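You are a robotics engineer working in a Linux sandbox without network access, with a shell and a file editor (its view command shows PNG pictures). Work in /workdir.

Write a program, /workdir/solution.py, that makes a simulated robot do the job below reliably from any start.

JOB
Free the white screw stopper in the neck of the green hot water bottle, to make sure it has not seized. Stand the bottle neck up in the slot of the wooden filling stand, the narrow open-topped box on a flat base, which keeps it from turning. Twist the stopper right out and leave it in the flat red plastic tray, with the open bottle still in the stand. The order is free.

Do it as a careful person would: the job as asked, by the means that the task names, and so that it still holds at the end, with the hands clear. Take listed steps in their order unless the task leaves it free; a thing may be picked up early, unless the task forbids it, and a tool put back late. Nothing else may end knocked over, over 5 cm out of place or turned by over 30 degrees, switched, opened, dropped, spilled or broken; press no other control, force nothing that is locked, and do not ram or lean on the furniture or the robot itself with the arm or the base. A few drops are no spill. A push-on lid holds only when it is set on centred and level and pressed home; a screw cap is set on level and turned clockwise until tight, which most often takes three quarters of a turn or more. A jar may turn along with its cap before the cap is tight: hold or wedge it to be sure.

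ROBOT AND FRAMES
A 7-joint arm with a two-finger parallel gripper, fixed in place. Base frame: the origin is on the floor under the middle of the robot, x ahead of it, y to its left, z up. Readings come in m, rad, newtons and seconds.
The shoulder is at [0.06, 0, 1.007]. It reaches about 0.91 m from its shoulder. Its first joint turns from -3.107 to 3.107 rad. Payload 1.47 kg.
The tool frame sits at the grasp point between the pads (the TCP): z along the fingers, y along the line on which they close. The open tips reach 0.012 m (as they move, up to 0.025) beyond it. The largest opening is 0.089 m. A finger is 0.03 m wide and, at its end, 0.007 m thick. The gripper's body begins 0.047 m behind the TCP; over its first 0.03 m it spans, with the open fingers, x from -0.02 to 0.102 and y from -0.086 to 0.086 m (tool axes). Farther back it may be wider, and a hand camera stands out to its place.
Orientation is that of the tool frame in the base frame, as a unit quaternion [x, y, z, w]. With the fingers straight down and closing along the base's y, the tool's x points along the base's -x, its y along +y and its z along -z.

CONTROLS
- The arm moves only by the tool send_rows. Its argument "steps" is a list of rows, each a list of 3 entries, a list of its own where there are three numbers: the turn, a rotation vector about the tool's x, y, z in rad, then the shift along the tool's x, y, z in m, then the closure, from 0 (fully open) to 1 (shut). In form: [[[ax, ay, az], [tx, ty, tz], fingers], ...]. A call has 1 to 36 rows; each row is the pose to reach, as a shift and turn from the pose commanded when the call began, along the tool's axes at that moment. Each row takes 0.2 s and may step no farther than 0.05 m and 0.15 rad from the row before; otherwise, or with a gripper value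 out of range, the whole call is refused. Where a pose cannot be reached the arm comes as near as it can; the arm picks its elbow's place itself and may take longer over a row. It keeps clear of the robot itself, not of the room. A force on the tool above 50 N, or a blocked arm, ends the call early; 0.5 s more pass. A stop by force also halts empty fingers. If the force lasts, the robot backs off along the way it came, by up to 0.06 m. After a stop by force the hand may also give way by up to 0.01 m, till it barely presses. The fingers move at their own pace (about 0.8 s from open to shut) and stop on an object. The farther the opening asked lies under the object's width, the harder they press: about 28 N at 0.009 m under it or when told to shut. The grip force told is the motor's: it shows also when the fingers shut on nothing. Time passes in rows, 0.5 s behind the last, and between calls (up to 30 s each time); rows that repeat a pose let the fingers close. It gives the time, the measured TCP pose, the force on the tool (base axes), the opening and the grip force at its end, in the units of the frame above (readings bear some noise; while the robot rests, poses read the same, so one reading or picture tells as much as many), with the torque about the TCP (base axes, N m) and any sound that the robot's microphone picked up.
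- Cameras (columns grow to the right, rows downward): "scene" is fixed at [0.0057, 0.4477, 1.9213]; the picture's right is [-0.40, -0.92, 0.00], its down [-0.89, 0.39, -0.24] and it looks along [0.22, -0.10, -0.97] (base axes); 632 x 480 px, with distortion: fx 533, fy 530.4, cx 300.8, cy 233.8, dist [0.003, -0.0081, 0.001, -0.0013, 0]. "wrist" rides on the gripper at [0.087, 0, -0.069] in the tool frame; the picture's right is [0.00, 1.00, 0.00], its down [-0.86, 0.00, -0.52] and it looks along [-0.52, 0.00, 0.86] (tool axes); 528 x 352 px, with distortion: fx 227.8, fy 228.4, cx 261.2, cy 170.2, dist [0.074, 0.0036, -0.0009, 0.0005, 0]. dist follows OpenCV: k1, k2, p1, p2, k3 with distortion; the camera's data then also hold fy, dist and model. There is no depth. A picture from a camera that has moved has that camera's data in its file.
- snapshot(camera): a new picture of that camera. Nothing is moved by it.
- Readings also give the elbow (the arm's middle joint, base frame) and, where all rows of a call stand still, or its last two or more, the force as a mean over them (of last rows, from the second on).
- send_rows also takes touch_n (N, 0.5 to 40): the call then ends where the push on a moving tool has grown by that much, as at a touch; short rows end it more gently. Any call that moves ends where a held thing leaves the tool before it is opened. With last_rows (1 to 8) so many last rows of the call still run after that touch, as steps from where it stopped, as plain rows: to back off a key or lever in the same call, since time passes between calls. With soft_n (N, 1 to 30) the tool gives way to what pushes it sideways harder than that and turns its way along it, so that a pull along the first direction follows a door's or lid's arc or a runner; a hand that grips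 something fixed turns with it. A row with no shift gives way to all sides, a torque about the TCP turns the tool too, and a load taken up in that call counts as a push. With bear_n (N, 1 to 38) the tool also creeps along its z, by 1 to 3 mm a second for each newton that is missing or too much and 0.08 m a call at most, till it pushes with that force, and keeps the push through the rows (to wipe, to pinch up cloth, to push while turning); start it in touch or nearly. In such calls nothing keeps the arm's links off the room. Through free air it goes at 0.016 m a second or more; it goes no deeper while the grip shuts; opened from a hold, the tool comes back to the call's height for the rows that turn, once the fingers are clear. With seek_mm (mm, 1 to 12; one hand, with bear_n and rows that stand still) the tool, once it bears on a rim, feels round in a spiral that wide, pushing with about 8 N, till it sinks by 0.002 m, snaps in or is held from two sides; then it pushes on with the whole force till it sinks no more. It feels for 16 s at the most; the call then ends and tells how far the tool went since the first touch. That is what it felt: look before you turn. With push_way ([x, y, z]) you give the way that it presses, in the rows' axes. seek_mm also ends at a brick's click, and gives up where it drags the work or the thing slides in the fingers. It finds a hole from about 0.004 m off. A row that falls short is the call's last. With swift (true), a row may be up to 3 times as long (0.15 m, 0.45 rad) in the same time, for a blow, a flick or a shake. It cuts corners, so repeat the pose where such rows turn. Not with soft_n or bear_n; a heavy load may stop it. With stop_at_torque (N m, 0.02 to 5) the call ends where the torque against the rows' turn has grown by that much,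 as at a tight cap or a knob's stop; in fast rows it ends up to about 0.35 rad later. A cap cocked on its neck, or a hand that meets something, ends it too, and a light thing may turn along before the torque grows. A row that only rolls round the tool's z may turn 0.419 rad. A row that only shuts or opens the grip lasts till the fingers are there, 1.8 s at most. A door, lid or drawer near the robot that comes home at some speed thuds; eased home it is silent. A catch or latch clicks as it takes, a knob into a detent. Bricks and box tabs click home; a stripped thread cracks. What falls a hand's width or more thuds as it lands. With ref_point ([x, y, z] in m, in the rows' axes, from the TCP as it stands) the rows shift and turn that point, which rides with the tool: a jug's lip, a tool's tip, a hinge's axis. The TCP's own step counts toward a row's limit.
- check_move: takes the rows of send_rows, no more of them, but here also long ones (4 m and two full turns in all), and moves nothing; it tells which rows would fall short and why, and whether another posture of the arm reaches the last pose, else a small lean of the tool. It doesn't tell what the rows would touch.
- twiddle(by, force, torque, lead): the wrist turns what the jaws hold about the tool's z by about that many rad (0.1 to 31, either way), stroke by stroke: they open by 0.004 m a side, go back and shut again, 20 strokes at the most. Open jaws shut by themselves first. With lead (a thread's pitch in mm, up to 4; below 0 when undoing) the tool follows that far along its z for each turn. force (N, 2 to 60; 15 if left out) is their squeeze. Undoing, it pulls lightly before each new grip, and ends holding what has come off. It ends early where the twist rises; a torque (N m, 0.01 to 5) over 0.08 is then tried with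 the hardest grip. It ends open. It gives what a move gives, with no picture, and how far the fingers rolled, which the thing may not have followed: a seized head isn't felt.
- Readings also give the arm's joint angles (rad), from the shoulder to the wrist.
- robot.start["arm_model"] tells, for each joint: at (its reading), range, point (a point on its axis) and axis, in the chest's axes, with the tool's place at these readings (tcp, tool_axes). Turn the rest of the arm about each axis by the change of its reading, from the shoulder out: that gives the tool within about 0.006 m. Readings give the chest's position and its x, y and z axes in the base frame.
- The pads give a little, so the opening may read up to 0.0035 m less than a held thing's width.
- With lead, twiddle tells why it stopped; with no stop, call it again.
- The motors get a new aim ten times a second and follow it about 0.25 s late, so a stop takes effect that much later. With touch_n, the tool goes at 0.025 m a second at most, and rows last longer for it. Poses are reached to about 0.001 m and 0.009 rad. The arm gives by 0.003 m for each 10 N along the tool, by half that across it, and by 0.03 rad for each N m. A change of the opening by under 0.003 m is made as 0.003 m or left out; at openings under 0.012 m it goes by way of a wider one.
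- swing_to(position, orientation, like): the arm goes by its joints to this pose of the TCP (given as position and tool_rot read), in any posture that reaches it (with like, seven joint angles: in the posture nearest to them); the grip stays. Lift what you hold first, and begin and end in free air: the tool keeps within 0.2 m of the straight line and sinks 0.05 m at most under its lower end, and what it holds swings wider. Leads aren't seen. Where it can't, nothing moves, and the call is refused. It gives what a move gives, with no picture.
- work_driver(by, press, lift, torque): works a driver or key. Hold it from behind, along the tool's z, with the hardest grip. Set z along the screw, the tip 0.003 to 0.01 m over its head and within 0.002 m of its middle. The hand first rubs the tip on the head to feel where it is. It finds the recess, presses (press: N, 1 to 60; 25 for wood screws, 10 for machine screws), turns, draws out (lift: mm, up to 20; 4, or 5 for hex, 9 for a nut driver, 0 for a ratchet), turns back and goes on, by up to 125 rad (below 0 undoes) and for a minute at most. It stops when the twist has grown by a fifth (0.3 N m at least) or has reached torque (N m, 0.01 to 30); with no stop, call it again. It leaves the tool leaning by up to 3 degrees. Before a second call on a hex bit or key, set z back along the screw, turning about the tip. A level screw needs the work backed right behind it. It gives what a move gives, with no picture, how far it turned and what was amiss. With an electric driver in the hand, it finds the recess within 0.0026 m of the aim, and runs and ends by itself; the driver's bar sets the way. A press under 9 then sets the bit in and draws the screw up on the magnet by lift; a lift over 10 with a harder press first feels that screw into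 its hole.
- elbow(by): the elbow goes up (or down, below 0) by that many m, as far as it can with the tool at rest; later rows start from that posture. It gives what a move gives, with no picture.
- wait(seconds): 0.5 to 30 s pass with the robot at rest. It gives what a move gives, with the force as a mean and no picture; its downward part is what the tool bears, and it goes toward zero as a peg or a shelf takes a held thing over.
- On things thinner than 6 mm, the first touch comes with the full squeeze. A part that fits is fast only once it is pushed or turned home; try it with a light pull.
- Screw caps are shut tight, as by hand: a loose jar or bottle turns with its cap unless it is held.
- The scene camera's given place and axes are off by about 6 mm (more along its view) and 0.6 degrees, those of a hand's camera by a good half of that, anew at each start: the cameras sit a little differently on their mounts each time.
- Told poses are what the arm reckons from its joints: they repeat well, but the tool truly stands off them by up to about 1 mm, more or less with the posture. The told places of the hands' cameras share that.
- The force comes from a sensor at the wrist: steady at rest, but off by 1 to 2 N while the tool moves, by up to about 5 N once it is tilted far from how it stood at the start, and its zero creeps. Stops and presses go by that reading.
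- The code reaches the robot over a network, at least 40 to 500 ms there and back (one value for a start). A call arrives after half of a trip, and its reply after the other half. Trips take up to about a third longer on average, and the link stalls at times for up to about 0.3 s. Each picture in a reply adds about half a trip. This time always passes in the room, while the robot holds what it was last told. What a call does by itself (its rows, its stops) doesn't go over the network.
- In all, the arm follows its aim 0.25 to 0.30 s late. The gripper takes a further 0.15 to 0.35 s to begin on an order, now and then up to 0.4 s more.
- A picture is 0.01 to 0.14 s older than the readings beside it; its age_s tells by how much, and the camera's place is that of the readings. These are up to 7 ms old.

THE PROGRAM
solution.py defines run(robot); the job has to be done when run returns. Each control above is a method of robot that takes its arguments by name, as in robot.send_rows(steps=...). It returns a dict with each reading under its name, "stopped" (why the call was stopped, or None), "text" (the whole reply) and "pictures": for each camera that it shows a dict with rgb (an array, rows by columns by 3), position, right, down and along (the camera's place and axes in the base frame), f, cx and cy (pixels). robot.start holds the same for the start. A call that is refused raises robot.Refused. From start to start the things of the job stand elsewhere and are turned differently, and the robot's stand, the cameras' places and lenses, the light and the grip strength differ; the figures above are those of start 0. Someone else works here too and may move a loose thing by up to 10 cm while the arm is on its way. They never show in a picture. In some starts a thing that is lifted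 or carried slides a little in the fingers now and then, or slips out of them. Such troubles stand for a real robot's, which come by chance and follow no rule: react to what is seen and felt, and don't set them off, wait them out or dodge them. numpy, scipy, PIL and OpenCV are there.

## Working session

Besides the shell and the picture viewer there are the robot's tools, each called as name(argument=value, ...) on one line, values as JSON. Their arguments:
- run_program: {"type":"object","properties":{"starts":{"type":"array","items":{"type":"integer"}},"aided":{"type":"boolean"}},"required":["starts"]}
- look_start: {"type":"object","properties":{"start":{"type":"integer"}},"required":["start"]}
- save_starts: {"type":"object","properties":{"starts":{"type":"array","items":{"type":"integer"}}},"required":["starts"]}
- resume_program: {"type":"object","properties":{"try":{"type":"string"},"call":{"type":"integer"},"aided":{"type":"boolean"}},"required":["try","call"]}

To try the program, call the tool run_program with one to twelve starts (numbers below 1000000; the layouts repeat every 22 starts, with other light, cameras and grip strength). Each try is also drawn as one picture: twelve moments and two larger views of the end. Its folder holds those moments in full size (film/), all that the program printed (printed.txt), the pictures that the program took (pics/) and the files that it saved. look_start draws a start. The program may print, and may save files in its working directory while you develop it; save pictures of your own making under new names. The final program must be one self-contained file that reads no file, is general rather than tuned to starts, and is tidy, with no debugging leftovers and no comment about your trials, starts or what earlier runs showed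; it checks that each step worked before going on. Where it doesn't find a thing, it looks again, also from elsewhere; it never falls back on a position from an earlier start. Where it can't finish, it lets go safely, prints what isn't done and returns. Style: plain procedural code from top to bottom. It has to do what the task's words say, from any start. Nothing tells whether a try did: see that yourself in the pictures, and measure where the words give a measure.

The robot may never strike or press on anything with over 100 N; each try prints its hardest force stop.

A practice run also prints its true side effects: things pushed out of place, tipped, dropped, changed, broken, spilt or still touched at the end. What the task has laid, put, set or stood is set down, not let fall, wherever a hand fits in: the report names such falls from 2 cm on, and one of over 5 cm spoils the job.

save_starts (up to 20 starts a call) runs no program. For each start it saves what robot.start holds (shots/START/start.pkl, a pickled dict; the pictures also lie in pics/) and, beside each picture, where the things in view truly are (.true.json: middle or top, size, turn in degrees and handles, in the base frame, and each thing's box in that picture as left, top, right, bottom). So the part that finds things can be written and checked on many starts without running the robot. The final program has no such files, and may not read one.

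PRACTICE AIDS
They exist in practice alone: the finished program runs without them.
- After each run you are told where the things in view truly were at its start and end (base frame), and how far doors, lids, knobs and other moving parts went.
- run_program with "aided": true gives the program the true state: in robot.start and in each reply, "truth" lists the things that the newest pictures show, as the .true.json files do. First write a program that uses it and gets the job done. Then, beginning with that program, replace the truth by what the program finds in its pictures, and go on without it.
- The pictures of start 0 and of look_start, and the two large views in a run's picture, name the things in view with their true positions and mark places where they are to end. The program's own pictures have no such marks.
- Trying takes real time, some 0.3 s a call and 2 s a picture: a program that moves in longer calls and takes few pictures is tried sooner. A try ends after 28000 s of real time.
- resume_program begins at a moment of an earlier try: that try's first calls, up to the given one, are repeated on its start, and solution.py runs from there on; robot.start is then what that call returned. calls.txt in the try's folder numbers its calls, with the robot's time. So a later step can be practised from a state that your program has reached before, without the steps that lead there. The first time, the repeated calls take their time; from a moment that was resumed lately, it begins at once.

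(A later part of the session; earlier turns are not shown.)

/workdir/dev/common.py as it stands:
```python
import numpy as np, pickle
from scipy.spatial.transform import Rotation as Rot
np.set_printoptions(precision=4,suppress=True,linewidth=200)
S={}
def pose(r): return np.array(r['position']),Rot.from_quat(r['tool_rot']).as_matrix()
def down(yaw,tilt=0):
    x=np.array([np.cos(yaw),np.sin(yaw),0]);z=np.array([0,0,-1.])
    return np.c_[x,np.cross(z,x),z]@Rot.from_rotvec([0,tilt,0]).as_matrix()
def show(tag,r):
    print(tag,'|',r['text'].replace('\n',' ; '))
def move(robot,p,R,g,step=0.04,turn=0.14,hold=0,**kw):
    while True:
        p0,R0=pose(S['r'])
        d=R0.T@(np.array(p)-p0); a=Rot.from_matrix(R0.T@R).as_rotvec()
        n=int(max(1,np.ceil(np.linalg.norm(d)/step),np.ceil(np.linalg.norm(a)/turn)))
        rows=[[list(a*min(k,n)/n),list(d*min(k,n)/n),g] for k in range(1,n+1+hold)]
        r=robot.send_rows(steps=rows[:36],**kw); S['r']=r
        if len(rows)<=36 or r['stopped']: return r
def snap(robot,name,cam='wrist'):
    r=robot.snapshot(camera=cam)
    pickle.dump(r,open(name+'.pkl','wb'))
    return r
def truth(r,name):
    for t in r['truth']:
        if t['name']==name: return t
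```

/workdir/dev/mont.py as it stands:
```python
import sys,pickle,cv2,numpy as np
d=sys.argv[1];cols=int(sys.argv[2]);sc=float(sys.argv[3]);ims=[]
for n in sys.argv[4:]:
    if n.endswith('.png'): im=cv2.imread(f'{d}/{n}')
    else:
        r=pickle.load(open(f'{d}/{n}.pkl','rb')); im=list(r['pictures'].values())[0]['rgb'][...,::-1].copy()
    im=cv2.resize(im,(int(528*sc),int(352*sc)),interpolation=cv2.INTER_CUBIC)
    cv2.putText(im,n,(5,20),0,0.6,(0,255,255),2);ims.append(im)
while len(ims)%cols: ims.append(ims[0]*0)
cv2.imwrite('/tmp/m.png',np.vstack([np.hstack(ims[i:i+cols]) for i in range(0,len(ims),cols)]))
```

View /tmp/m.png

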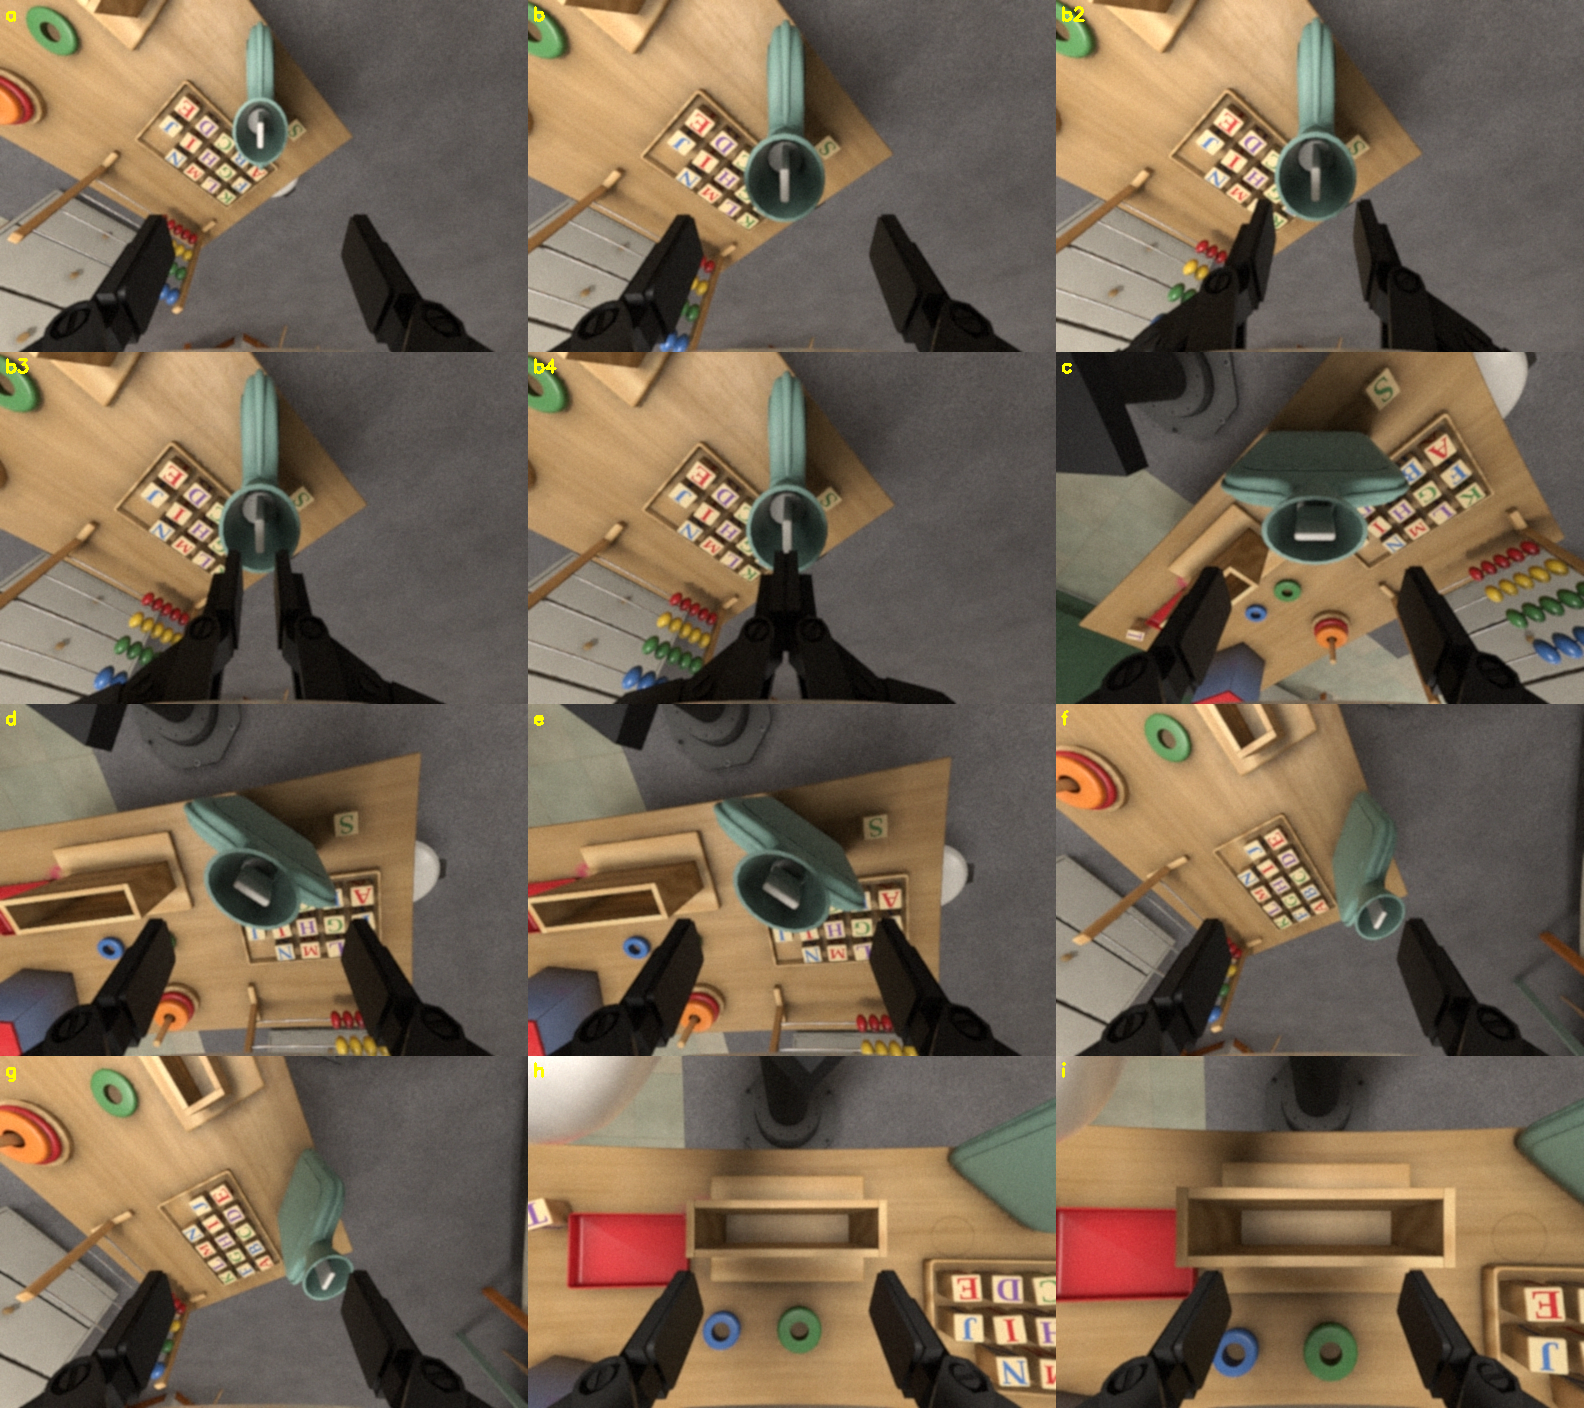

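View /workdir/runs/002_start0/film.png

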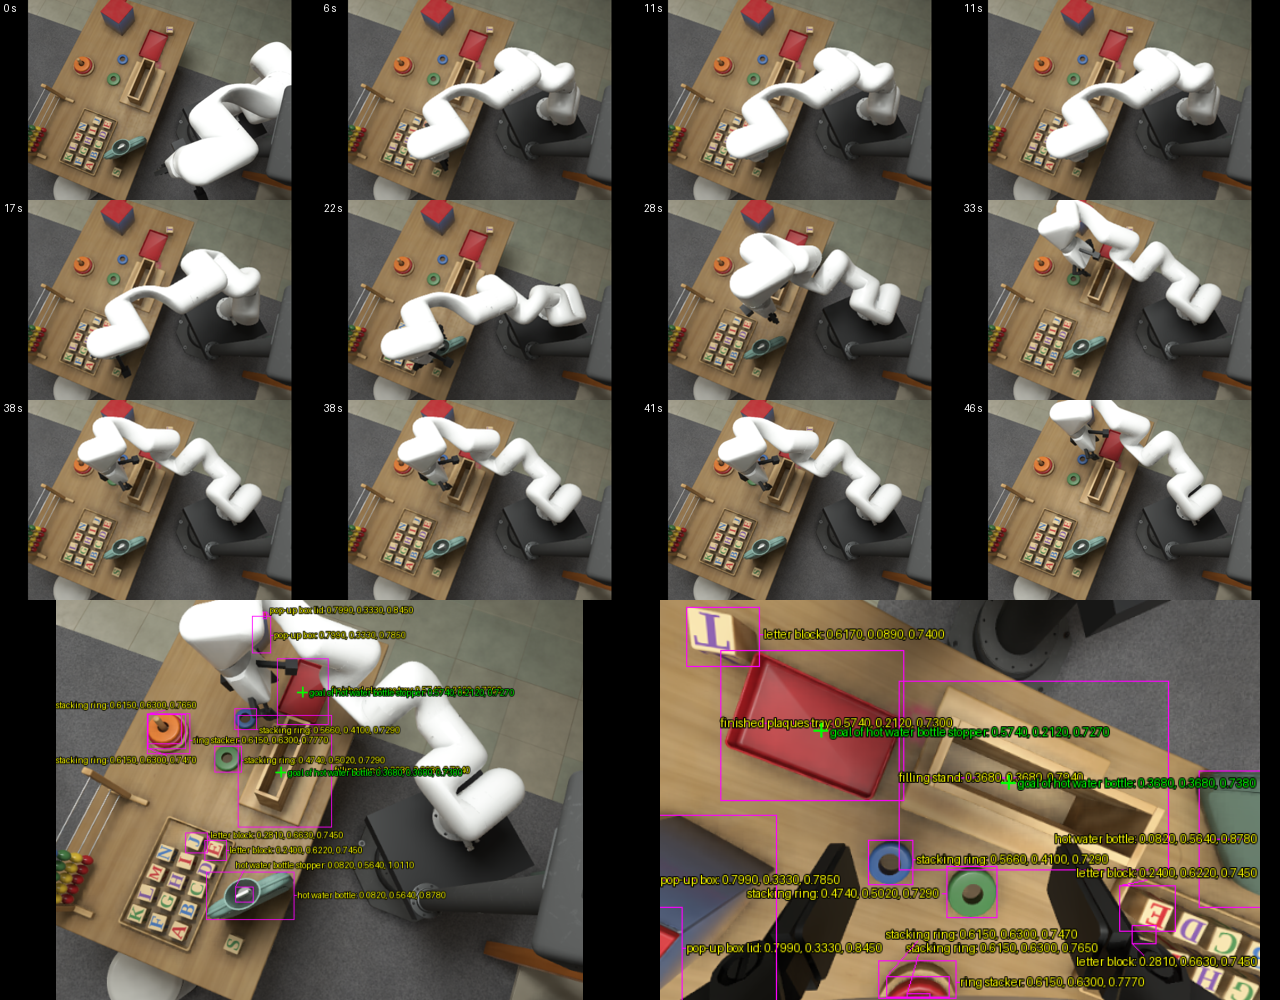

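```bash
cd /workdir; cat >> dev/common.py <<'E'
def fk(q,M,jac=False):
    R=np.eye(3);t=np.array([0,0,1.007]);ax=[];pt=[]
    for i in range(7):
        a=np.array(M['axis'][i]);a=a/np.linalg.norm(a);p=np.array(M['point'][i])
        ax.append(R@a);pt.append(R@p+t)
        Ri=Rot.from_rotvec(a*(q[i]-M['at'][i])).as_matrix()
        t=R@(p-Ri@p)+t;R=R@Ri
    P=R@np.array(M['tcp'])+t;Q=R@np.array(M['tool_axes']).T
    if jac:
        ax=np.array(ax);pt=np.array(pt)
        return P,Q,np.vstack([np.cross(ax,P-pt).T,ax.T]),pt
    return P,Q
def ik(p,R,q,M,it=100):
    q=np.array(q,float);lo,hi=np.array(M['range']).T
    for k in range(it):
        P,Q,J,_=fk(q,M,True)
        e=np.r_[p-P,Rot.from_matrix(R@Q.T).as_rotvec()]
        Jp=J.T@np.linalg.inv(J@J.T+1e-4*np.eye(6))
        n=np.zeros(7);n[2]=-0.3*q[2]*(k<it-15)
        dq=Jp@e+n-Jp@J@n
        q=np.clip(q+dq*min(1,0.3/max(1e-9,abs(dq).max())),lo+.03,hi-.03)
    return q,np.linalg.norm(e[:3]),np.linalg.norm(e[3:])
E
cat > /tmp/b.py <<'E'
import sys;sys.path.insert(0,'dev')
from common import *
import re,json
M=pickle.load(open('shots/0/start.pkl','rb'))['arm_model']
for l in open('runs/002_start0/printed.txt'):
    m=re.search(r'position: (\[.*?\]) ; tool_rot: (\[.*?\]).*joint angles: (\[.*?\])',l)
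    if m:
        p,qt,q=[np.array(json.loads(x)) for x in m.groups()]
        P,Q=fk(q,M);print(P-p,Rot.from_matrix(Q.T@Rot.from_quat(qt).as_matrix()).as_rotvec())
for xy in [(0.332,0.474),(0.474,0.333),(0.368,0.368),(0.297,0.439),(0.05,0.656),(0.05,0.72)]:
    for z in [1.04,1.1,1.14,1.18,1.2,1.22]:
        for yaw in (135,):
            az=np.arctan2(xy[1],xy[0]-0.06)
            q,e,e2=ik(np.r_[xy,z],down(np.radians(yaw)),[az,0.3,0,1.3,0,1.5,0],M)
            print(xy,z,yaw,q,round(e,4))
E
python3 /tmp/b.py; python3 - <<'E'
import pickle,cv2,numpy as np
ims=[]
for n in ['a','b','c','d']:
    r=pickle.load(open(f'/workdir/runs/002_start0/{n}.pkl','rb')); im=r['pictures']['wrist']['rgb'][60:240,160:360,::-1]
    ims.append(cv2.resize(im,None,fx=3,fy=3,interpolation=cv2.INTER_CUBIC))
print(r.keys(), r['truth'][:3])
cv2.imwrite('/tmp/m.png',np.vstack([np.hstack(ims[:2]),np.hstack(ims[2:])]))
E
```

```text
[-0.0011  0.0001  0.0002] [0.0002 0.0003 0.0015]
[ 0.0006 -0.     -0.    ] [-0.0014  0.0022 -0.0025]
[ 0.0001 -0.0002  0.0004] [ 0.0013  0.0012 -0.0008]
[-0.0005  0.0002  0.0006] [-0.0008  0.0031  0.0003]
[ 0.0003 -0.0001  0.    ] [-0.0016  0.0009  0.0008]
[ 0.     -0.0001 -0.0003] [-0.0025 -0.0002  0.0008]
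[-0.0005  0.0002  0.0006] [ 0.0009 -0.0002  0.0004]
[ 0.0001 -0.0002 -0.0001] [-0.0024  0.0001  0.0013]
[-0.0003  0.0004 -0.0001] [0.0007 0.0002 0.002 ]
[-0.0003  0.0005 -0.    ] [0.     0.0006 0.0006]
[ 0.0003 -0.     -0.0002] [ 0.0005  0.0016 -0.0009]
[-0.0002  0.0003  0.    ] [ 0.0011  0.0007 -0.0012]
(0.332, 0.474) 1.04 135 [ 1.0497  0.2352  0.      1.5381 -0.      1.3684 -1.3063] 0.0
(0.332, 0.474) 1.1 135 [ 1.0497  0.2612  0.      1.3309 -0.      1.5497 -1.3063] 0.0
(0.332, 0.474) 1.14 135 [ 1.0497  0.3095  0.      1.1453 -0.      1.687  -1.3063] 0.0
(0.332, 0.474) 1.18 135 [ 1.0497  0.4059  0.      0.878  -0.      1.8579 -1.3064] 0.0
(0.332, 0.474) 1.2 135 [ 1.0497  0.5093  0.      0.6446 -0.      1.9878 -1.3064] 0.0
(0.332, 0.474) 1.22 135 [ 1.0488  0.5057  0.0022  0.6101 -0.0012  2.0252 -1.3059] 0.0096
(0.474, 0.333) 1.04 135 [ 0.6772  0.18    0.      1.6109 -0.      1.3508 -1.6788] 0.0
(0.474, 0.333) 1.1 135 [ 0.6772  0.2006  0.      1.4122 -0.      1.529  -1.6788] 0.0
(0.474, 0.333) 1.14 135 [ 0.6772  0.2417  0.      1.2396 -0.      1.6604 -1.6788] 0.0
(0.474, 0.333) 1.18 135 [ 0.6772  0.3188  0.      1.008  -0.      1.8149 -1.6788] 0.0
(0.474, 0.333) 1.2 135 [ 0.6772  0.3848  0.      0.844  -0.      1.9129 -1.6788] 0.0
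(0.474, 0.333) 1.22 135 [ 0.6772  0.5235  0.      0.5472 -0.      2.071  -1.6788] 0.0
(0.368, 0.368) 1.04 135 [ 0.8738  0.0014  0.      1.8296 -0.      1.3108 -1.4823] 0.0
(0.368, 0.368) 1.1 135 [ 0.8738  0.0115  0.      1.6466 -0.      1.4836 -1.4823] 0.0
(0.368, 0.368) 1.14 135 [ 0.8738  0.04    0.      1.497  -0.      1.6048 -1.4823] 0.0
(0.368, 0.368) 1.18 135 [ 0.8738  0.0903  0.      1.3156 -0.      1.7358 -1.4823] 0.0
(0.368, 0.368) 1.2 135 [ 0.8738  0.1268  0.      1.2071 -0.      1.8078 -1.4823] 0.0
(0.368, 0.368) 1.22 135 [ 0.8738  0.1743  0.      1.0798 -0.      1.8875 -1.4823] 0.0
(0.297, 0.439) 1.04 135 [ 1.0756  0.0662  0.      1.7533 -0.      1.3223 -1.2804] 0.0
(0.297, 0.439) 1.1 135 [ 1.0756  0.0791  0.      1.5662 -0.      1.4964 -1.2804] 0.0
(0.297, 0.439) 1.14 135 [ 1.0756  0.1108  0.      1.4106 -0.      1.6204 -1.2804] 0.0
(0.297, 0.439) 1.18 135 [ 1.0756  0.1676  0.      1.217  -0.      1.7572 -1.2804] 0.0
(0.297, 0.439) 1.2 135 [ 1.0756  0.2099  0.      1.0971 -0.      1.8347 -1.2804] 0.0
(0.297, 0.439) 1.22 135 [ 1.0756  0.2683  0.      0.9495 -0.      1.924  -1.2804] 0.0
(0.05, 0.656) 1.04 135 [ 1.5859  0.8108  0.      0.6461  0.      1.6848 -0.7701] 0.0
(0.05, 0.656) 1.1 135 [ 1.5858  0.9917  0.0025  0.1627 -0.0023  1.9853 -0.7697] 0.0233
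(0.05, 0.656) 1.14 135 [ 1.5851  0.8071  0.0037  0.4106 -0.0029  1.9175 -0.7693] 0.049
(0.05, 0.656) 1.18 135 [ 1.5851  0.7572  0.0038  0.4155 -0.0029  1.9604 -0.7691] 0.0711
(0.05, 0.656) 1.2 135 [ 1.5851  0.7343  0.0039  0.4162 -0.0029  1.9813 -0.7691] 0.0827
(0.05, 0.656) 1.22 135 [ 1.5852  0.7123  0.0039  0.4163 -0.0029  2.0015 -0.769 ] 0.0946
(0.05, 0.72) 1.04 135 [ 1.5845  1.1393  0.0033  0.1113 -0.0032  1.8807 -0.7711] 0.0513
(0.05, 0.72) 1.1 135 [ 1.5839  0.8965  0.0035  0.4191 -0.0029  1.8164 -0.7706] 0.0827
(0.05, 0.72) 1.14 135 [ 1.5839  0.8486  0.0036  0.4192 -0.003   1.8618 -0.7705] 0.1017
(0.05, 0.72) 1.18 135 [ 1.5839  0.8032  0.0037  0.4194 -0.003   1.9045 -0.7704] 0.1222
(0.05, 0.72) 1.2 135 [ 1.5839  0.7813  0.0037  0.4196 -0.003   1.9249 -0.7703] 0.133
(0.05, 0.72) 1.22 135 [ 1.584   0.7601  0.0038  0.4198 -0.003   1.9448 -0.7702] 0.1442
dict_keys(['stopped', 'text', 'taken', 'truth', 'pictures']) [{'name': 'hot water bottle', 'centre': [0.082, 0.564, 0.878], 'size': [0.19, 0.062, 0.316], 'yaw': -88.0, 'tilt': 0, 'foot_top_z': [0.72, 1.036]}, {'name': 'filling stand slot', 'top': [0.368, 0.368, 0.738], 'size': [0.204, 0.046], 'yaw': -45.0}, {'name': 'hot water bottle stopper', 'centre': [0.082, 0.564, 1.011], 'size': [0.031, 0.031, 0.058], 'yaw': -88.0, 'tilt': 0, 'foot_top_z': [0.982, 1.04]}]
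```

View /tmp/m.png

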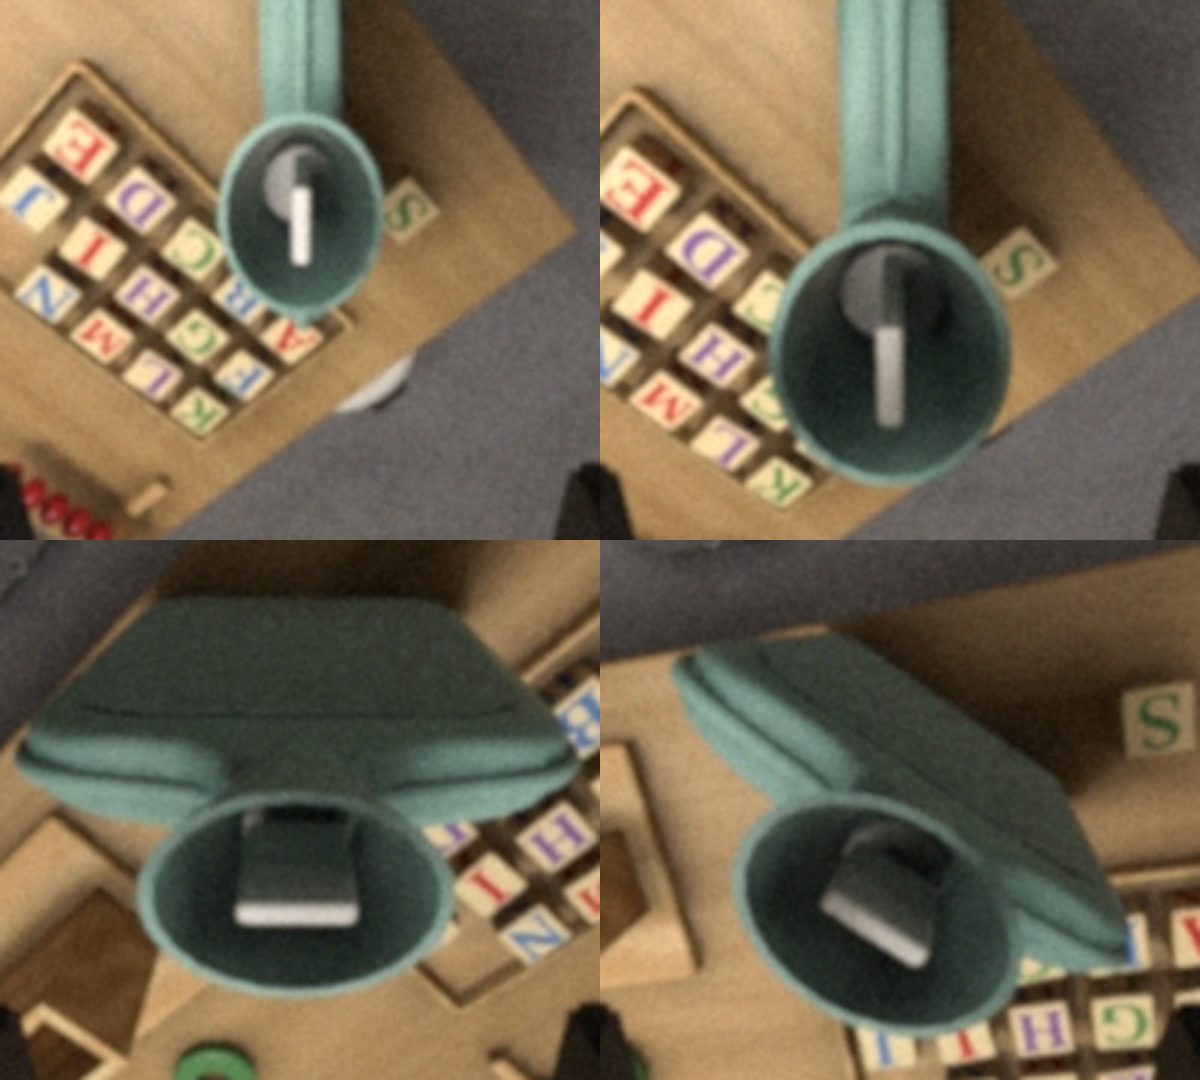

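```bash
cd /workdir; cat >> dev/common.py <<'E'
def show(tag,r):
    extra=[l for l in r['text'].split('\n') if l.split(':')[0] not in ('t','position','tool_rot','ft_force','wrist_torque','width','grip_force','joint angles','elbow','chest position','chest axes','mean force',"joints allow a turn about the tool's z of")]
    print(tag,r['t'],r['position'],'F',r.get('mean force',r['ft_force']),'T',r['wrist_torque'],'w',r['width'],r['grip_force'],'q',np.round(r['joint angles'],2),r['stopped'],extra)
def swing(robot,p,R,q7=None):
    M=S['M'];az=np.arctan2(p[1],p[0]-0.06)
    best=None
    for s in ([-2,0,2] if q7 is None else [q7]):
        q,e,e2=ik(np.array(p),R,[az,0.2,0,1.4,0,1.3,s],M)
        if best is None or e+e2<best[0]-1e-4: best=(e+e2,q)
    print('ik',best)
    try:
        S['r']=robot.swing_to(position=list(map(float,p)),orientation=list(Rot.from_matrix(R).as_quat()),like=list(best[1]))
    except robot.Refused as e: print('refused',e)
    return S['r']
def tr(r):
    for t in r['truth']:
        if 'bottle' in t['name'] or t['name']=='filling stand': print('    ',t)
E
cat > dev/e2.py <<'E'
def run(robot):
    S['r']=robot.start;S['M']=robot.start['arm_model']
    b=truth(robot.start,'hot water bottle'); c=np.array(b['centre']); yaw=np.radians(b['yaw'])%np.pi
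    st=np.array(truth(robot.start,'filling stand slot')['top'])
    top=np.array([c[0],c[1],1.04])
    def view(name,tgt,yw,tilt,dist):
        R=down(yw,tilt)
        al=R@np.array([-0.5185,0,0.8551]); cam=np.array(tgt)-al*dist
        r=swing(robot,cam-R@np.array([0.087,0,-0.069]),R); show(name,r); snap(robot,name)
    view('a0',top,yaw+1.57,-0.5,0.25)
    view('a',top-[0,0,0.04],yaw+1.57,-1.025,0.2)
    view('a1',top,yaw+1.57,-0.5,0.25)
    view('b',top-[0,0,0.04],yaw+0.7,-0.9,0.25)
    view('b1',top,yaw+0.7,-0.3,0.25)
    R=down(yaw)
    show('over',swing(robot,top+[0,0,0.06],R))
    g=0.72
    show('over',move(robot,top+[0,0,0.06],R,g,hold=2));snap(robot,'c')
    show('down',move(robot,top+[0,0,0.0],R,g,step=0.01,touch_n=4));tr(snap(robot,'d'))
    p,_=pose(S['r'])
    show('shut',move(robot,p,R,1,hold=3));tr(snap(robot,'e'))
    show('lift',move(robot,p+[0,0,0.02],R,1,step=0.005,hold=3));tr(snap(robot,'f'))
    mid=np.r_[(p[:2]*0.8+st[:2]*0.2),p[2]+0.16]
    R=down(np.radians(135))
    show('lift',move(robot,mid,R,1,step=0.02,turn=0.08,hold=3));tr(snap(robot,'g'))
    show('over',move(robot,np.r_[st[:2],p[2]+0.16],R,1,step=0.02,hold=3));tr(snap(robot,'h'));snap(robot,'hs','scene')
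    show('in',move(robot,np.r_[st[:2],p[2]+0.01],R,1,step=0.01,touch_n=5));tr(snap(robot,'i'))
    for k in range(3):
        r=robot.twiddle(by=-6.28,force=40,torque=2,lead=-3);S['r']=r;show('tw',r);tr(snap(robot,'j%d'%k))
E
cat dev/common.py dev/e2.py > solution.py
```

```text
(no output)
```

run_program(starts=[3], aided=true)

```text
start 3: the program ran to its end; ended at 146 s after 32 calls; force stops 0; side effects: hottie/cap is still touched; picture: runs/003_start3/film.png
truly, at the start (base frame, m): hot water bottle middle [0.127, 0.559, 0.878], turned 168.0 degrees; filling stand slot top [0.368, 0.439, 0.738], turned -45.0 degrees; hot water bottle stopper middle [0.127, 0.559, 1.011], turned 168.0 degrees; finished plaques tray middle [0.573, 0.282, 0.73], turned -45.0 degrees
truly, at the end (base frame, m): hot water bottle middle [0.369, 0.438, 0.896], turned 138.0 degrees; hot water bottle stopper middle [0.369, 0.438, 1.033], turned -8.0 degrees; finished plaques tray middle [0.573, 0.282, 0.73], turned -45.0 degrees; filling stand middle [0.368, 0.438, 0.794], turned -45.0 degrees; stacking ring middle [0.474, 0.573, 0.729], turned -45.0 degrees; stacking ring middle [0.565, 0.481, 0.729], turned -45.0 degrees; letter block middle [0.24, 0.693, 0.745], turned -42.0 degrees
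', 'centre': [0.367, 0.439, 0.896], 'size': [0.19, 0.062, 0.316], 'yaw': 135.0, 'tilt': 0, 'foot_top_z': [0.738, 1.054]}
     {'name': 'hot water bottle stopper', 'centre': [0.367, 0.439, 1.029], 'size': [0.031, 0.031, 0.058], 'yaw': 135.0, 'tilt': 0, 'foot_top_z': [1.0, 1.058]}
     {'name': 'filling stand', 'centre': [0.368, 0.439, 0.794], 'size': [0.26, 0.18, 0.148], 'yaw': -45.0, 'tilt': 0, 'foot_top_z': [0.72, 0.868]}
tw 115.4 [0.3679, 0.4373, 1.0816] F [0.22, -0.15, 0.34] T [0.03, 0.04, -0.01] w 0.0795 0.0 q [ 0.96  0.19 -0.    1.48  0.    1.46  2.45] None ['fingers rolled: -6.283', 'strokes: 3']
     {'name': 'hot water bottle', 'centre': [0.369, 0.438, 0.896], 'size': [0.19, 0.062, 0.316], 'yaw': 138.0, 'tilt': 0, 'foot_top_z': [0.738, 1.054]}
     {'name': 'hot water bottle stopper', 'centre': [0.369, 0.438, 1.032], 'size': [0.031, 0.031, 0.058], 'yaw': 45.0, 'tilt': 0, 'foot_top_z': [1.003, 1.061]}
     {'name': 'filling stand', 'centre': [0.368, 0.438, 0.794], 'size': [0.26, 0.18, 0.148], 'yaw': -45.0, 'tilt': 0, 'foot_top_z': [0.72, 0.868]}
tw 127.4 [0.3681, 0.4367, 1.0886] F [0.1, -0.1, 0.3] T [0.02, 0.01, -0.01] w 0.0252 28.1 q [ 0.56  0.21  0.46  1.46 -0.09  1.48 -2.73] it has come off its thread and is still held ['fingers rolled: -5.236', 'strokes: 2', 'stopped: it has come off its thread and is still held']
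     {'name': 'hot water bottle', 'centre': [0.369, 0.438, 0.896], 'size': [0.19, 0.062, 0.316], 'yaw': 138.0, 'tilt': 0, 'foot_top_z': [0.738, 1.054]}
     {'name': 'hot water bottle stopper', 'centre': [0.368, 0.437, 1.039], 'size': [0.031, 0.031, 0.058], 'yaw': -15.0, 'tilt': 1, 'foot_top_z': [1.009, 1.068]}
     {'name': 'filling stand', 'centre': [0.368, 0.438, 0.794], 'size': [0.26, 0.18, 0.148], 'yaw': -45.0, 'tilt': 0, 'foot_top_z': [0.72, 0.868]}
tw 145.6 [0.3675, 0.4368, 1.0865] F [-0.53, 0.35, 1.36] T [0.0, 0.01, -0.01] w 0.0 22.5 q [ 0.75  0.19  0.24  1.47 -0.05  1.47  0.39] the grip shut on nothing ['fingers rolled: 0.0', 'strokes: 0', 'stopped: the grip shut on nothing']
     {'name': 'hot water bottle', 'centre': [0.369, 0.438, 0.896], 'size': [0.19, 0.062, 0.316], 'yaw': 138.0, 'tilt': 0, 'foot_top_z': [0.738, 1.054]}
     {'name': 'hot water bottle stopper', 'centre': [0.369, 0.438, 1.033], 'size': [0.031, 0.031, 0.058], 'yaw': -8.0, 'tilt': 0, 'foot_top_z': [1.004, 1.062]}
     {'name': 'filling stand', 'centre': [0.368, 0.438, 0.794], 'size': [0.26, 0.18, 0.148], 'yaw': -45.0, 'tilt': 0, 'foot_top_z': [0.72, 0.868]}
```

```bash
cd /workdir; grep -v -e stopper -e "filling stand" runs/003_start3/printed.txt | sed "s/'size': \[[^]]*\], //" | cut -c1-260; python3 dev/mont.py runs/003_start3 3 1 a0 a b c d e h i j0 j1 j2 hs
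```

```text
ik (np.float64(3.141331988819719e-16), array([ 1.501 , -0.4394, -0.    ,  2.1395, -0.0827,  0.9474, -2.9697]))
a0 2.8 [0.1047, 0.4539, 1.1464] F [-1.0, 0.2, -0.2] T [-0.01, -0.13, -0.08] w 0.0888 0.0 q [ 1.5  -0.44  0.    2.14 -0.09  0.95 -2.96] None []
ik (np.float64(9.761428856049802e-16), array([ 0.9979, -0.4803,  0.3557,  2.7808, -0.5083, -0.2512, -2.5308]))
a 6.5 [0.1075, 0.4656, 1.0385] F [-2.3, 0.5, -0.3] T [0.01, -0.19, -0.32] w 0.0888 0.1 q [ 0.99 -0.48  0.36  2.78 -0.5  -0.26 -2.54] None []
ik (np.float64(3.141331988819719e-16), array([ 1.501 , -0.4394, -0.    ,  2.1395, -0.0827,  0.9474, -2.9697]))
a1 9.4 [0.1043, 0.4545, 1.1469] F [-0.8, 0.1, 0.1] T [-0.01, -0.1, -0.07] w 0.0888 0.1 q [ 1.5  -0.44 -0.    2.14 -0.08  0.94 -2.97] None []
ik (np.float64(3.6630724427018714e-16), array([ 2.0491, -0.0222,  0.    ,  2.0206, -0.9487,  1.301 , -1.2347]))
refused it found no way there; nothing moved
b 9.4 [0.1043, 0.4545, 1.1469] F [-0.8, 0.1, 0.1] T [-0.01, -0.1, -0.07] w 0.0888 0.1 q [ 1.5  -0.44 -0.    2.14 -0.08  0.94 -2.97] None []
ik (np.float64(2.225075398832936e-16), array([ 1.7145,  0.088 ,  0.    ,  1.4181, -0.2819,  1.5324, -1.9214]))
b1 12.9 [0.0538, 0.5202, 1.1661] F [-0.5, 0.2, -0.4] T [0.0, -0.07, -0.02] w 0.0888 0.1 q [ 1.62  0.09  0.1   1.41 -0.29  1.54 -1.92] None []
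ik (np.float64(7.096023972594241e-16), array([ 1.4516,  0.3315, -0.    ,  1.2325, -0.0001,  1.5776, -1.4805]))
over 15.0 [0.1268, 0.5597, 1.1003] F [0.4, 0.0, 0.0] T [0.01, 0.06, 0.0] w 0.0888 0.1 q [ 1.45  0.33 -0.    1.23  0.    1.58 -1.48] None []
over 16.4 [0.1276, 0.5584, 1.1002] F [-0.01, -0.16, 0.02] T [0.01, -0.01, -0.01] w 0.0249 0.0 q [ 1.45  0.33 -0.    1.23 -0.    1.58 -1.48] None []
down 20.1 [0.1271, 0.5597, 1.0524] F [0.0, 0.0, 0.8] T [-0.01, 0.0, 0.0] w 0.0244 0.0 q [ 1.44  0.3   0.01  1.41 -0.    1.43 -1.48] stopped in row 7: the force on the tool changed by as much as was asked; the commanded pose now lies on the row's line, as far a
     {'name': 'hot water bottle', 'centre': [0.127, 0.559, 0.878], 'yaw': 168.0, 'tilt': 0, 'foot_top_z': [0.72, 1.036]}
shut 22.1 [0.1271, 0.5597, 1.0527] F [-0.29, -0.18, 0.96] T [0.02, -0.03, -0.13] w 0.0059 27.2 q [ 1.44  0.3   0.01  1.41 -0.    1.43 -1.48] None []
     {'name': 'hot water bottle', 'centre': [0.127, 0.559, 0.878], 'yaw': 168.0, 'tilt': 0, 'foot_top_z': [0.72, 1.036]}
lift 24.8 [0.1268, 0.5594, 1.072] F [0.05, -0.09, -2.94] T [0.0, -0.01, 0.0] w 0.0059 27.3 q [ 1.44  0.31  0.02  1.34 -0.01  1.49 -1.48] None []
     {'name': 'hot water bottle', 'centre': [0.127, 0.559, 0.897], 'yaw': 168.0, 'tilt': 0, 'foot_top_z': [0.739, 1.055]}
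lift 28.8 [0.174, 0.5355, 1.2065] F [-0.1, 0.2, -3.2] T [-0.03, -0.01, 0.0] w 0.0059 27.4 q [ 1.37  0.63 -0.04  0.4   0.03  2.1  -1.03] None ['out of reach, approached as far as the arm can: row 8 (row 8: the arm is stretched; short by 0.006 m and 0.017 rad)']
     {'name': 'hot water bottle', 'centre': [0.174, 0.536, 1.032], 'yaw': 136.0, 'tilt': 0, 'foot_top_z': [0.873, 1.19]}
over 32.9 [0.3674, 0.4385, 1.211] F [0.08, -0.28, -2.92] T [0.02, 0.0, 0.01] w 0.0059 27.1 q [ 1.    0.49 -0.09  0.63  0.05  2.02 -1.41] None []
     {'name': 'hot water bottle', 'centre': [0.367, 0.438, 1.036], 'yaw': 135.0, 'tilt': 0, 'foot_top_z': [0.878, 1.194]}
in 40.7 [0.3678, 0.4389, 1.0711] F [-0.2, 0.5, -1.6] T [-0.01, 0.0, 0.0] w 0.0059 27.4 q [ 1.01  0.2  -0.06  1.49  0.01  1.45 -1.4 ] stopped in row 15: the force on the tool changed by as much as was asked; the commanded pose now lies on the row's line, as far
     {'name': 'hot water bottle', 'centre': [0.367, 0.439, 0.896], 'yaw': 135.0, 'tilt': 0, 'foot_top_z': [0.738, 1.054]}
tw 115.4 [0.3679, 0.4373, 1.0816] F [0.22, -0.15, 0.34] T [0.03, 0.04, -0.01] w 0.0795 0.0 q [ 0.96  0.19 -0.    1.48  0.    1.46  2.45] None ['fingers rolled: -6.283', 'strokes: 3']
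     {'name': 'hot water bottle', 'centre': [0.369, 0.438, 0.896], 'yaw': 138.0, 'tilt': 0, 'foot_top_z': [0.738, 1.054]}
tw 127.4 [0.3681, 0.4367, 1.0886] F [0.1, -0.1, 0.3] T [0.02, 0.01, -0.01] w 0.0252 28.1 q [ 0.56  0.21  0.46  1.46 -0.09  1.48 -2.73] it has come off its thread and is still held ['fingers rolled: -5.236', 'strokes: 2', 'stopped: it has come off its thread an
     {'name': 'hot water bottle', 'centre': [0.369, 0.438, 0.896], 'yaw': 138.0, 'tilt': 0, 'foot_top_z': [0.738, 1.054]}
tw 145.6 [0.3675, 0.4368, 1.0865] F [-0.53, 0.35, 1.36] T [0.0, 0.01, -0.01] w 0.0 22.5 q [ 0.75  0.19  0.24  1.47 -0.05  1.47  0.39] the grip shut on nothing ['fingers rolled: 0.0', 'strokes: 0', 'stopped: the grip shut on nothing']
     {'name': 'hot water bottle', 'centre': [0.369, 0.438, 0.896], 'yaw': 138.0, 'tilt': 0, 'foot_top_z': [0.738, 1.054]}
```

View /tmp/m.png

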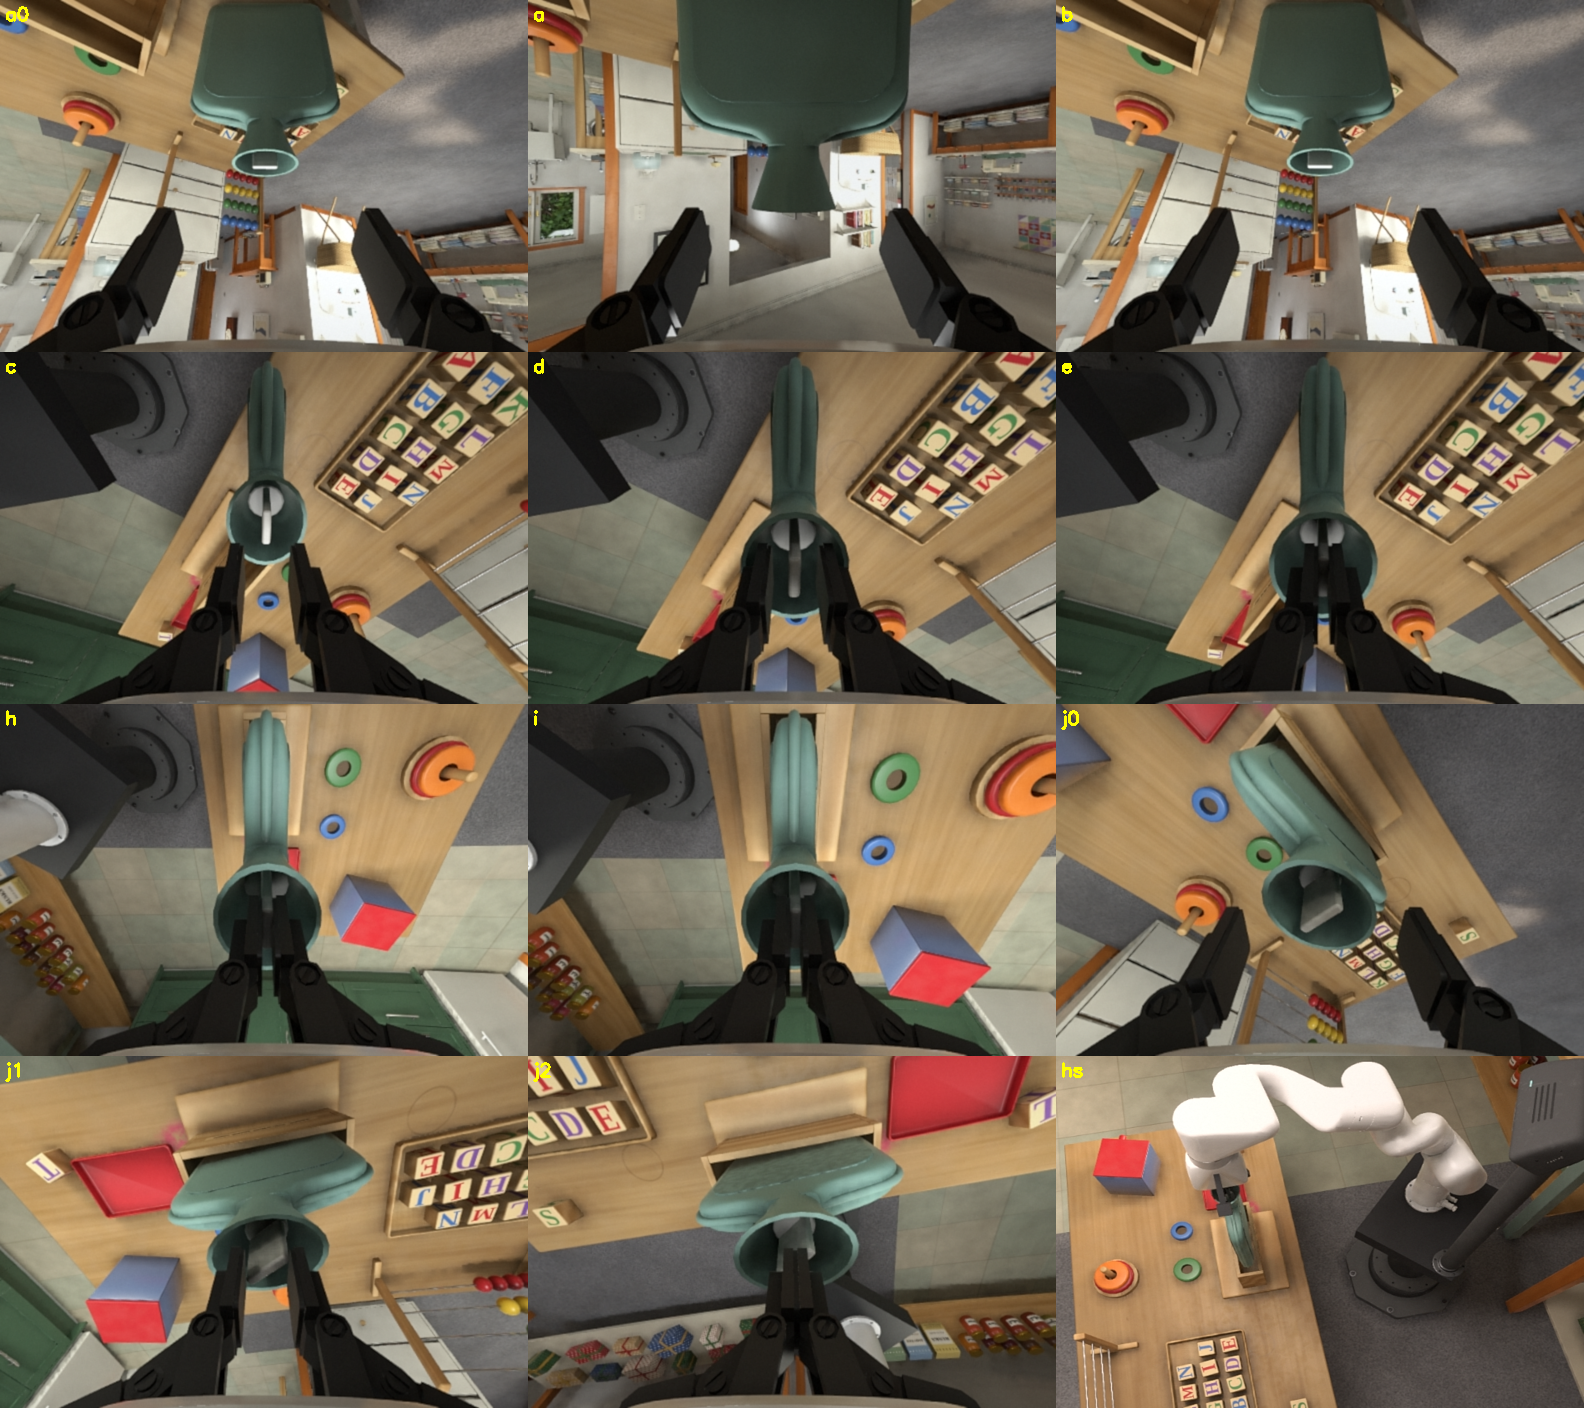

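```bash
cd /workdir; grep -o "stopped in row 7.*" runs/003_start3/printed.txt | cut -c1-700
cat >> dev/common.py <<'E'
def Rz(a): return Rot.from_rotvec([0,0,a]).as_matrix()
def follow(robot,poses,g,**kw):
    for i in range(0,len(poses),36):
        p0,R0=S['cmd'];part=poses[i:i+36]
        rows=[[Rot.from_matrix(R0.T@R).as_rotvec().tolist(),(R0.T@(p-p0)).tolist(),g] for p,R in part]
        r=robot.send_rows(steps=rows,**kw);S['r']=r
        if r['stopped'] or 'out of reach' in r['text']:
            S['cmd']=pose(r);break
        S['cmd']=part[-1]
    return r
def line(robot,p,g,R=None,spin=0,step=0.03,turn=0.12,hold=0,ease=False,**kw):
    p0,R0=S['cmd'];p=np.array(p,float)
    a=np.zeros(3) if R is None else Rot.from_matrix(R0.T@Rz(-spin)@R).as_rotvec()
    n=int(max(1,np.ceil(np.linalg.norm(p-p0)/step*(1.6 if ease else 1)),np.ceil((np.linalg.norm(a)+abs(spin))/turn*(1.6 if ease else 1))))
    ts=np.minimum(np.arange(1,n+1+hold)/n,1)
    if ease: ts=(1-np.cos(np.pi*ts))/2
    return follow(robot,[(p0+(p-p0)*t,Rz(spin*t)@R0@Rot.from_rotvec(a*t).as_matrix()) for t in ts],g,**kw)
def yaw_of(R): return np.arctan2(R[0,1],-R[1,1])
def wrap(a): return (a+np.pi)%(2*np.pi)-np.pi
def azim(p): return np.arctan2(p[1],p[0]-0.06)
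def goto(robot,p,yaw,tilt,g,**kw):
    p0,R0=S['cmd']
    y0=azim(p0)+wrap(yaw_of(R0)-azim(p0));y1=azim(p)+wrap(yaw-azim(p))
    return line(robot,p,g,R=down(yaw,tilt),spin=y1-y0,**kw)
def tr(r):
    print('      ',[(t['name'][-7:],t['centre'],t['yaw'],t['tilt']) for t in r['truth'] if 'bottle' in t['name'] or t['name']=='filling stand' or 'plaques' in t['name']])
def sh(tag,r): show(tag,r);tr(r);return r
E
cat > dev/e3.py <<'E'
def run(robot):
    S['r']=robot.start;S['M']=robot.start['arm_model'];S['cmd']=pose(robot.start)
    sh('look',goto(robot,[0.25,0.33,1.2],1.0,0.55,0));r=snap(robot,'look');tr(r)
    st=np.array((truth(r,'filling stand slot') or truth(robot.start,'filling stand slot'))['top'])
    tray=np.array(truth(robot.start,'finished plaques tray')['centre'])
    tilt=0.8
    for k in range(3):
        b=truth(r,'hot water bottle'); c=np.array(b['centre']); yaw=np.radians(b['yaw'])
        yaw=azim(c)+wrap(2*(yaw-azim(c)))/2
        grip=np.r_[c[:2],1.002]
        sh('pre',goto(robot,grip+[0,0,0.08]-0.03*np.r_[np.cos(yaw),np.sin(yaw),0],yaw,tilt,0));r=snap(robot,'pre%d'%k);tr(r)
        if np.linalg.norm(np.array(truth(r,'hot water bottle')['centre'])-c)<0.002: break
    sh('at',line(robot,grip,0,step=0.015));tr(snap(robot,'at'))
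    sh('shut',line(robot,grip,1,hold=2));tr(snap(robot,'shut'))
    sh('lift',line(robot,grip+[0,0,0.02],1,step=0.005,hold=3));tr(snap(robot,'lift'))
    sh('lift',line(robot,grip+[0,0,0.06],1,step=0.01,hold=3))
    mid=np.r_[(grip[:2]*0.8+st[:2]*0.2),grip[2]+0.165]
    sh('mid',goto(robot,mid,np.radians(135),tilt,1,step=0.02,turn=0.1,hold=3,ease=True));tr(snap(robot,'mid'))
    sh('over',line(robot,np.r_[st[:2],mid[2]],1,step=0.02,hold=3,ease=True));tr(snap(robot,'over'));snap(robot,'overs','scene')
    sh('in',line(robot,np.r_[st[:2],grip[2]+0.01],1,step=0.01,touch_n=4));tr(snap(robot,'in'))
    p,R=S['cmd']
    sh('open',line(robot,p,0,hold=2))
    sh('up',line(robot,p+[0,0,0.1],0));r=snap(robot,'up');tr(r)
    b=truth(r,'hot water bottle stopper')
    if b is None or b['tilt']>4 or np.linalg.norm(b['centre'][:2]-st[:2])>0.02: return
    top=np.array(b['centre'])+[0,0,0.029];yaw=np.radians(b['yaw'])%np.pi-np.pi
    g=0.81
    sh('tab',goto(robot,top+[0,0,0.05],yaw,0,g));snap(robot,'tab')
    for k in range(6):
        sh('down',line(robot,top+[0,0,0.004],g,step=0.01,touch_n=4))
        p,R=S['cmd']
        r0=sh('shut',line(robot,p,1,hold=3))
        a=r0['joint angles'][6]+2.9
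        r=sh('turn',line(robot,p+[0,0,0.004*0.3/6.283],1,spin=0.3,turn=0.05,hold=2))
        r=sh('turn',line(robot,p+[0,0,0.004*a/6.283],1,spin=a-0.3,turn=0.14,hold=2))
        p,R=S['cmd']
        r=sh('pull',line(robot,p+[0,0,0.008],1,step=0.004,hold=4));tr(snap(robot,'pull%d'%k))
        if r['mean force'][2]>-1.5: break
        line(robot,p,1,step=0.004);line(robot,p,g,hold=1);top[2]+=0.004*a/6.283
        line(robot,top+[0,0,0.04],g);line(robot,top+[0,0,0.04],g,spin=-np.pi,turn=0.4);snap(robot,'re%d'%k)
    sh('out',line(robot,p+[0,0,0.09],1,step=0.01));snap(robot,'out')
    sh('tray',goto(robot,np.r_[tray[:2],1.1],np.radians(-45),0,1));tr(snap(robot,'tray'))
    sh('tray',line(robot,np.r_[tray[:2],0.83],1));tr(snap(robot,'tray2'))
    sh('set',line(robot,np.r_[tray[:2],0.77],1,step=0.004,touch_n=3));tr(snap(robot,'set'))
    p,R=S['cmd']
    line(robot,p,0.6,hold=1)
    sh('end',line(robot,p+[0,0,0.15],0.6));tr(snap(robot,'end'))
E
cat dev/common.py dev/e3.py > solution.py
```

```text
stopped in row 7: the force on the tool changed by as much as was asked; the commanded pose now lies on the row's line, as far along as the tool got ["stopped in row 7: the force on the tool changed by as much as was asked; the commanded pose now lies on the row's line, as far along as the tool got"]
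```

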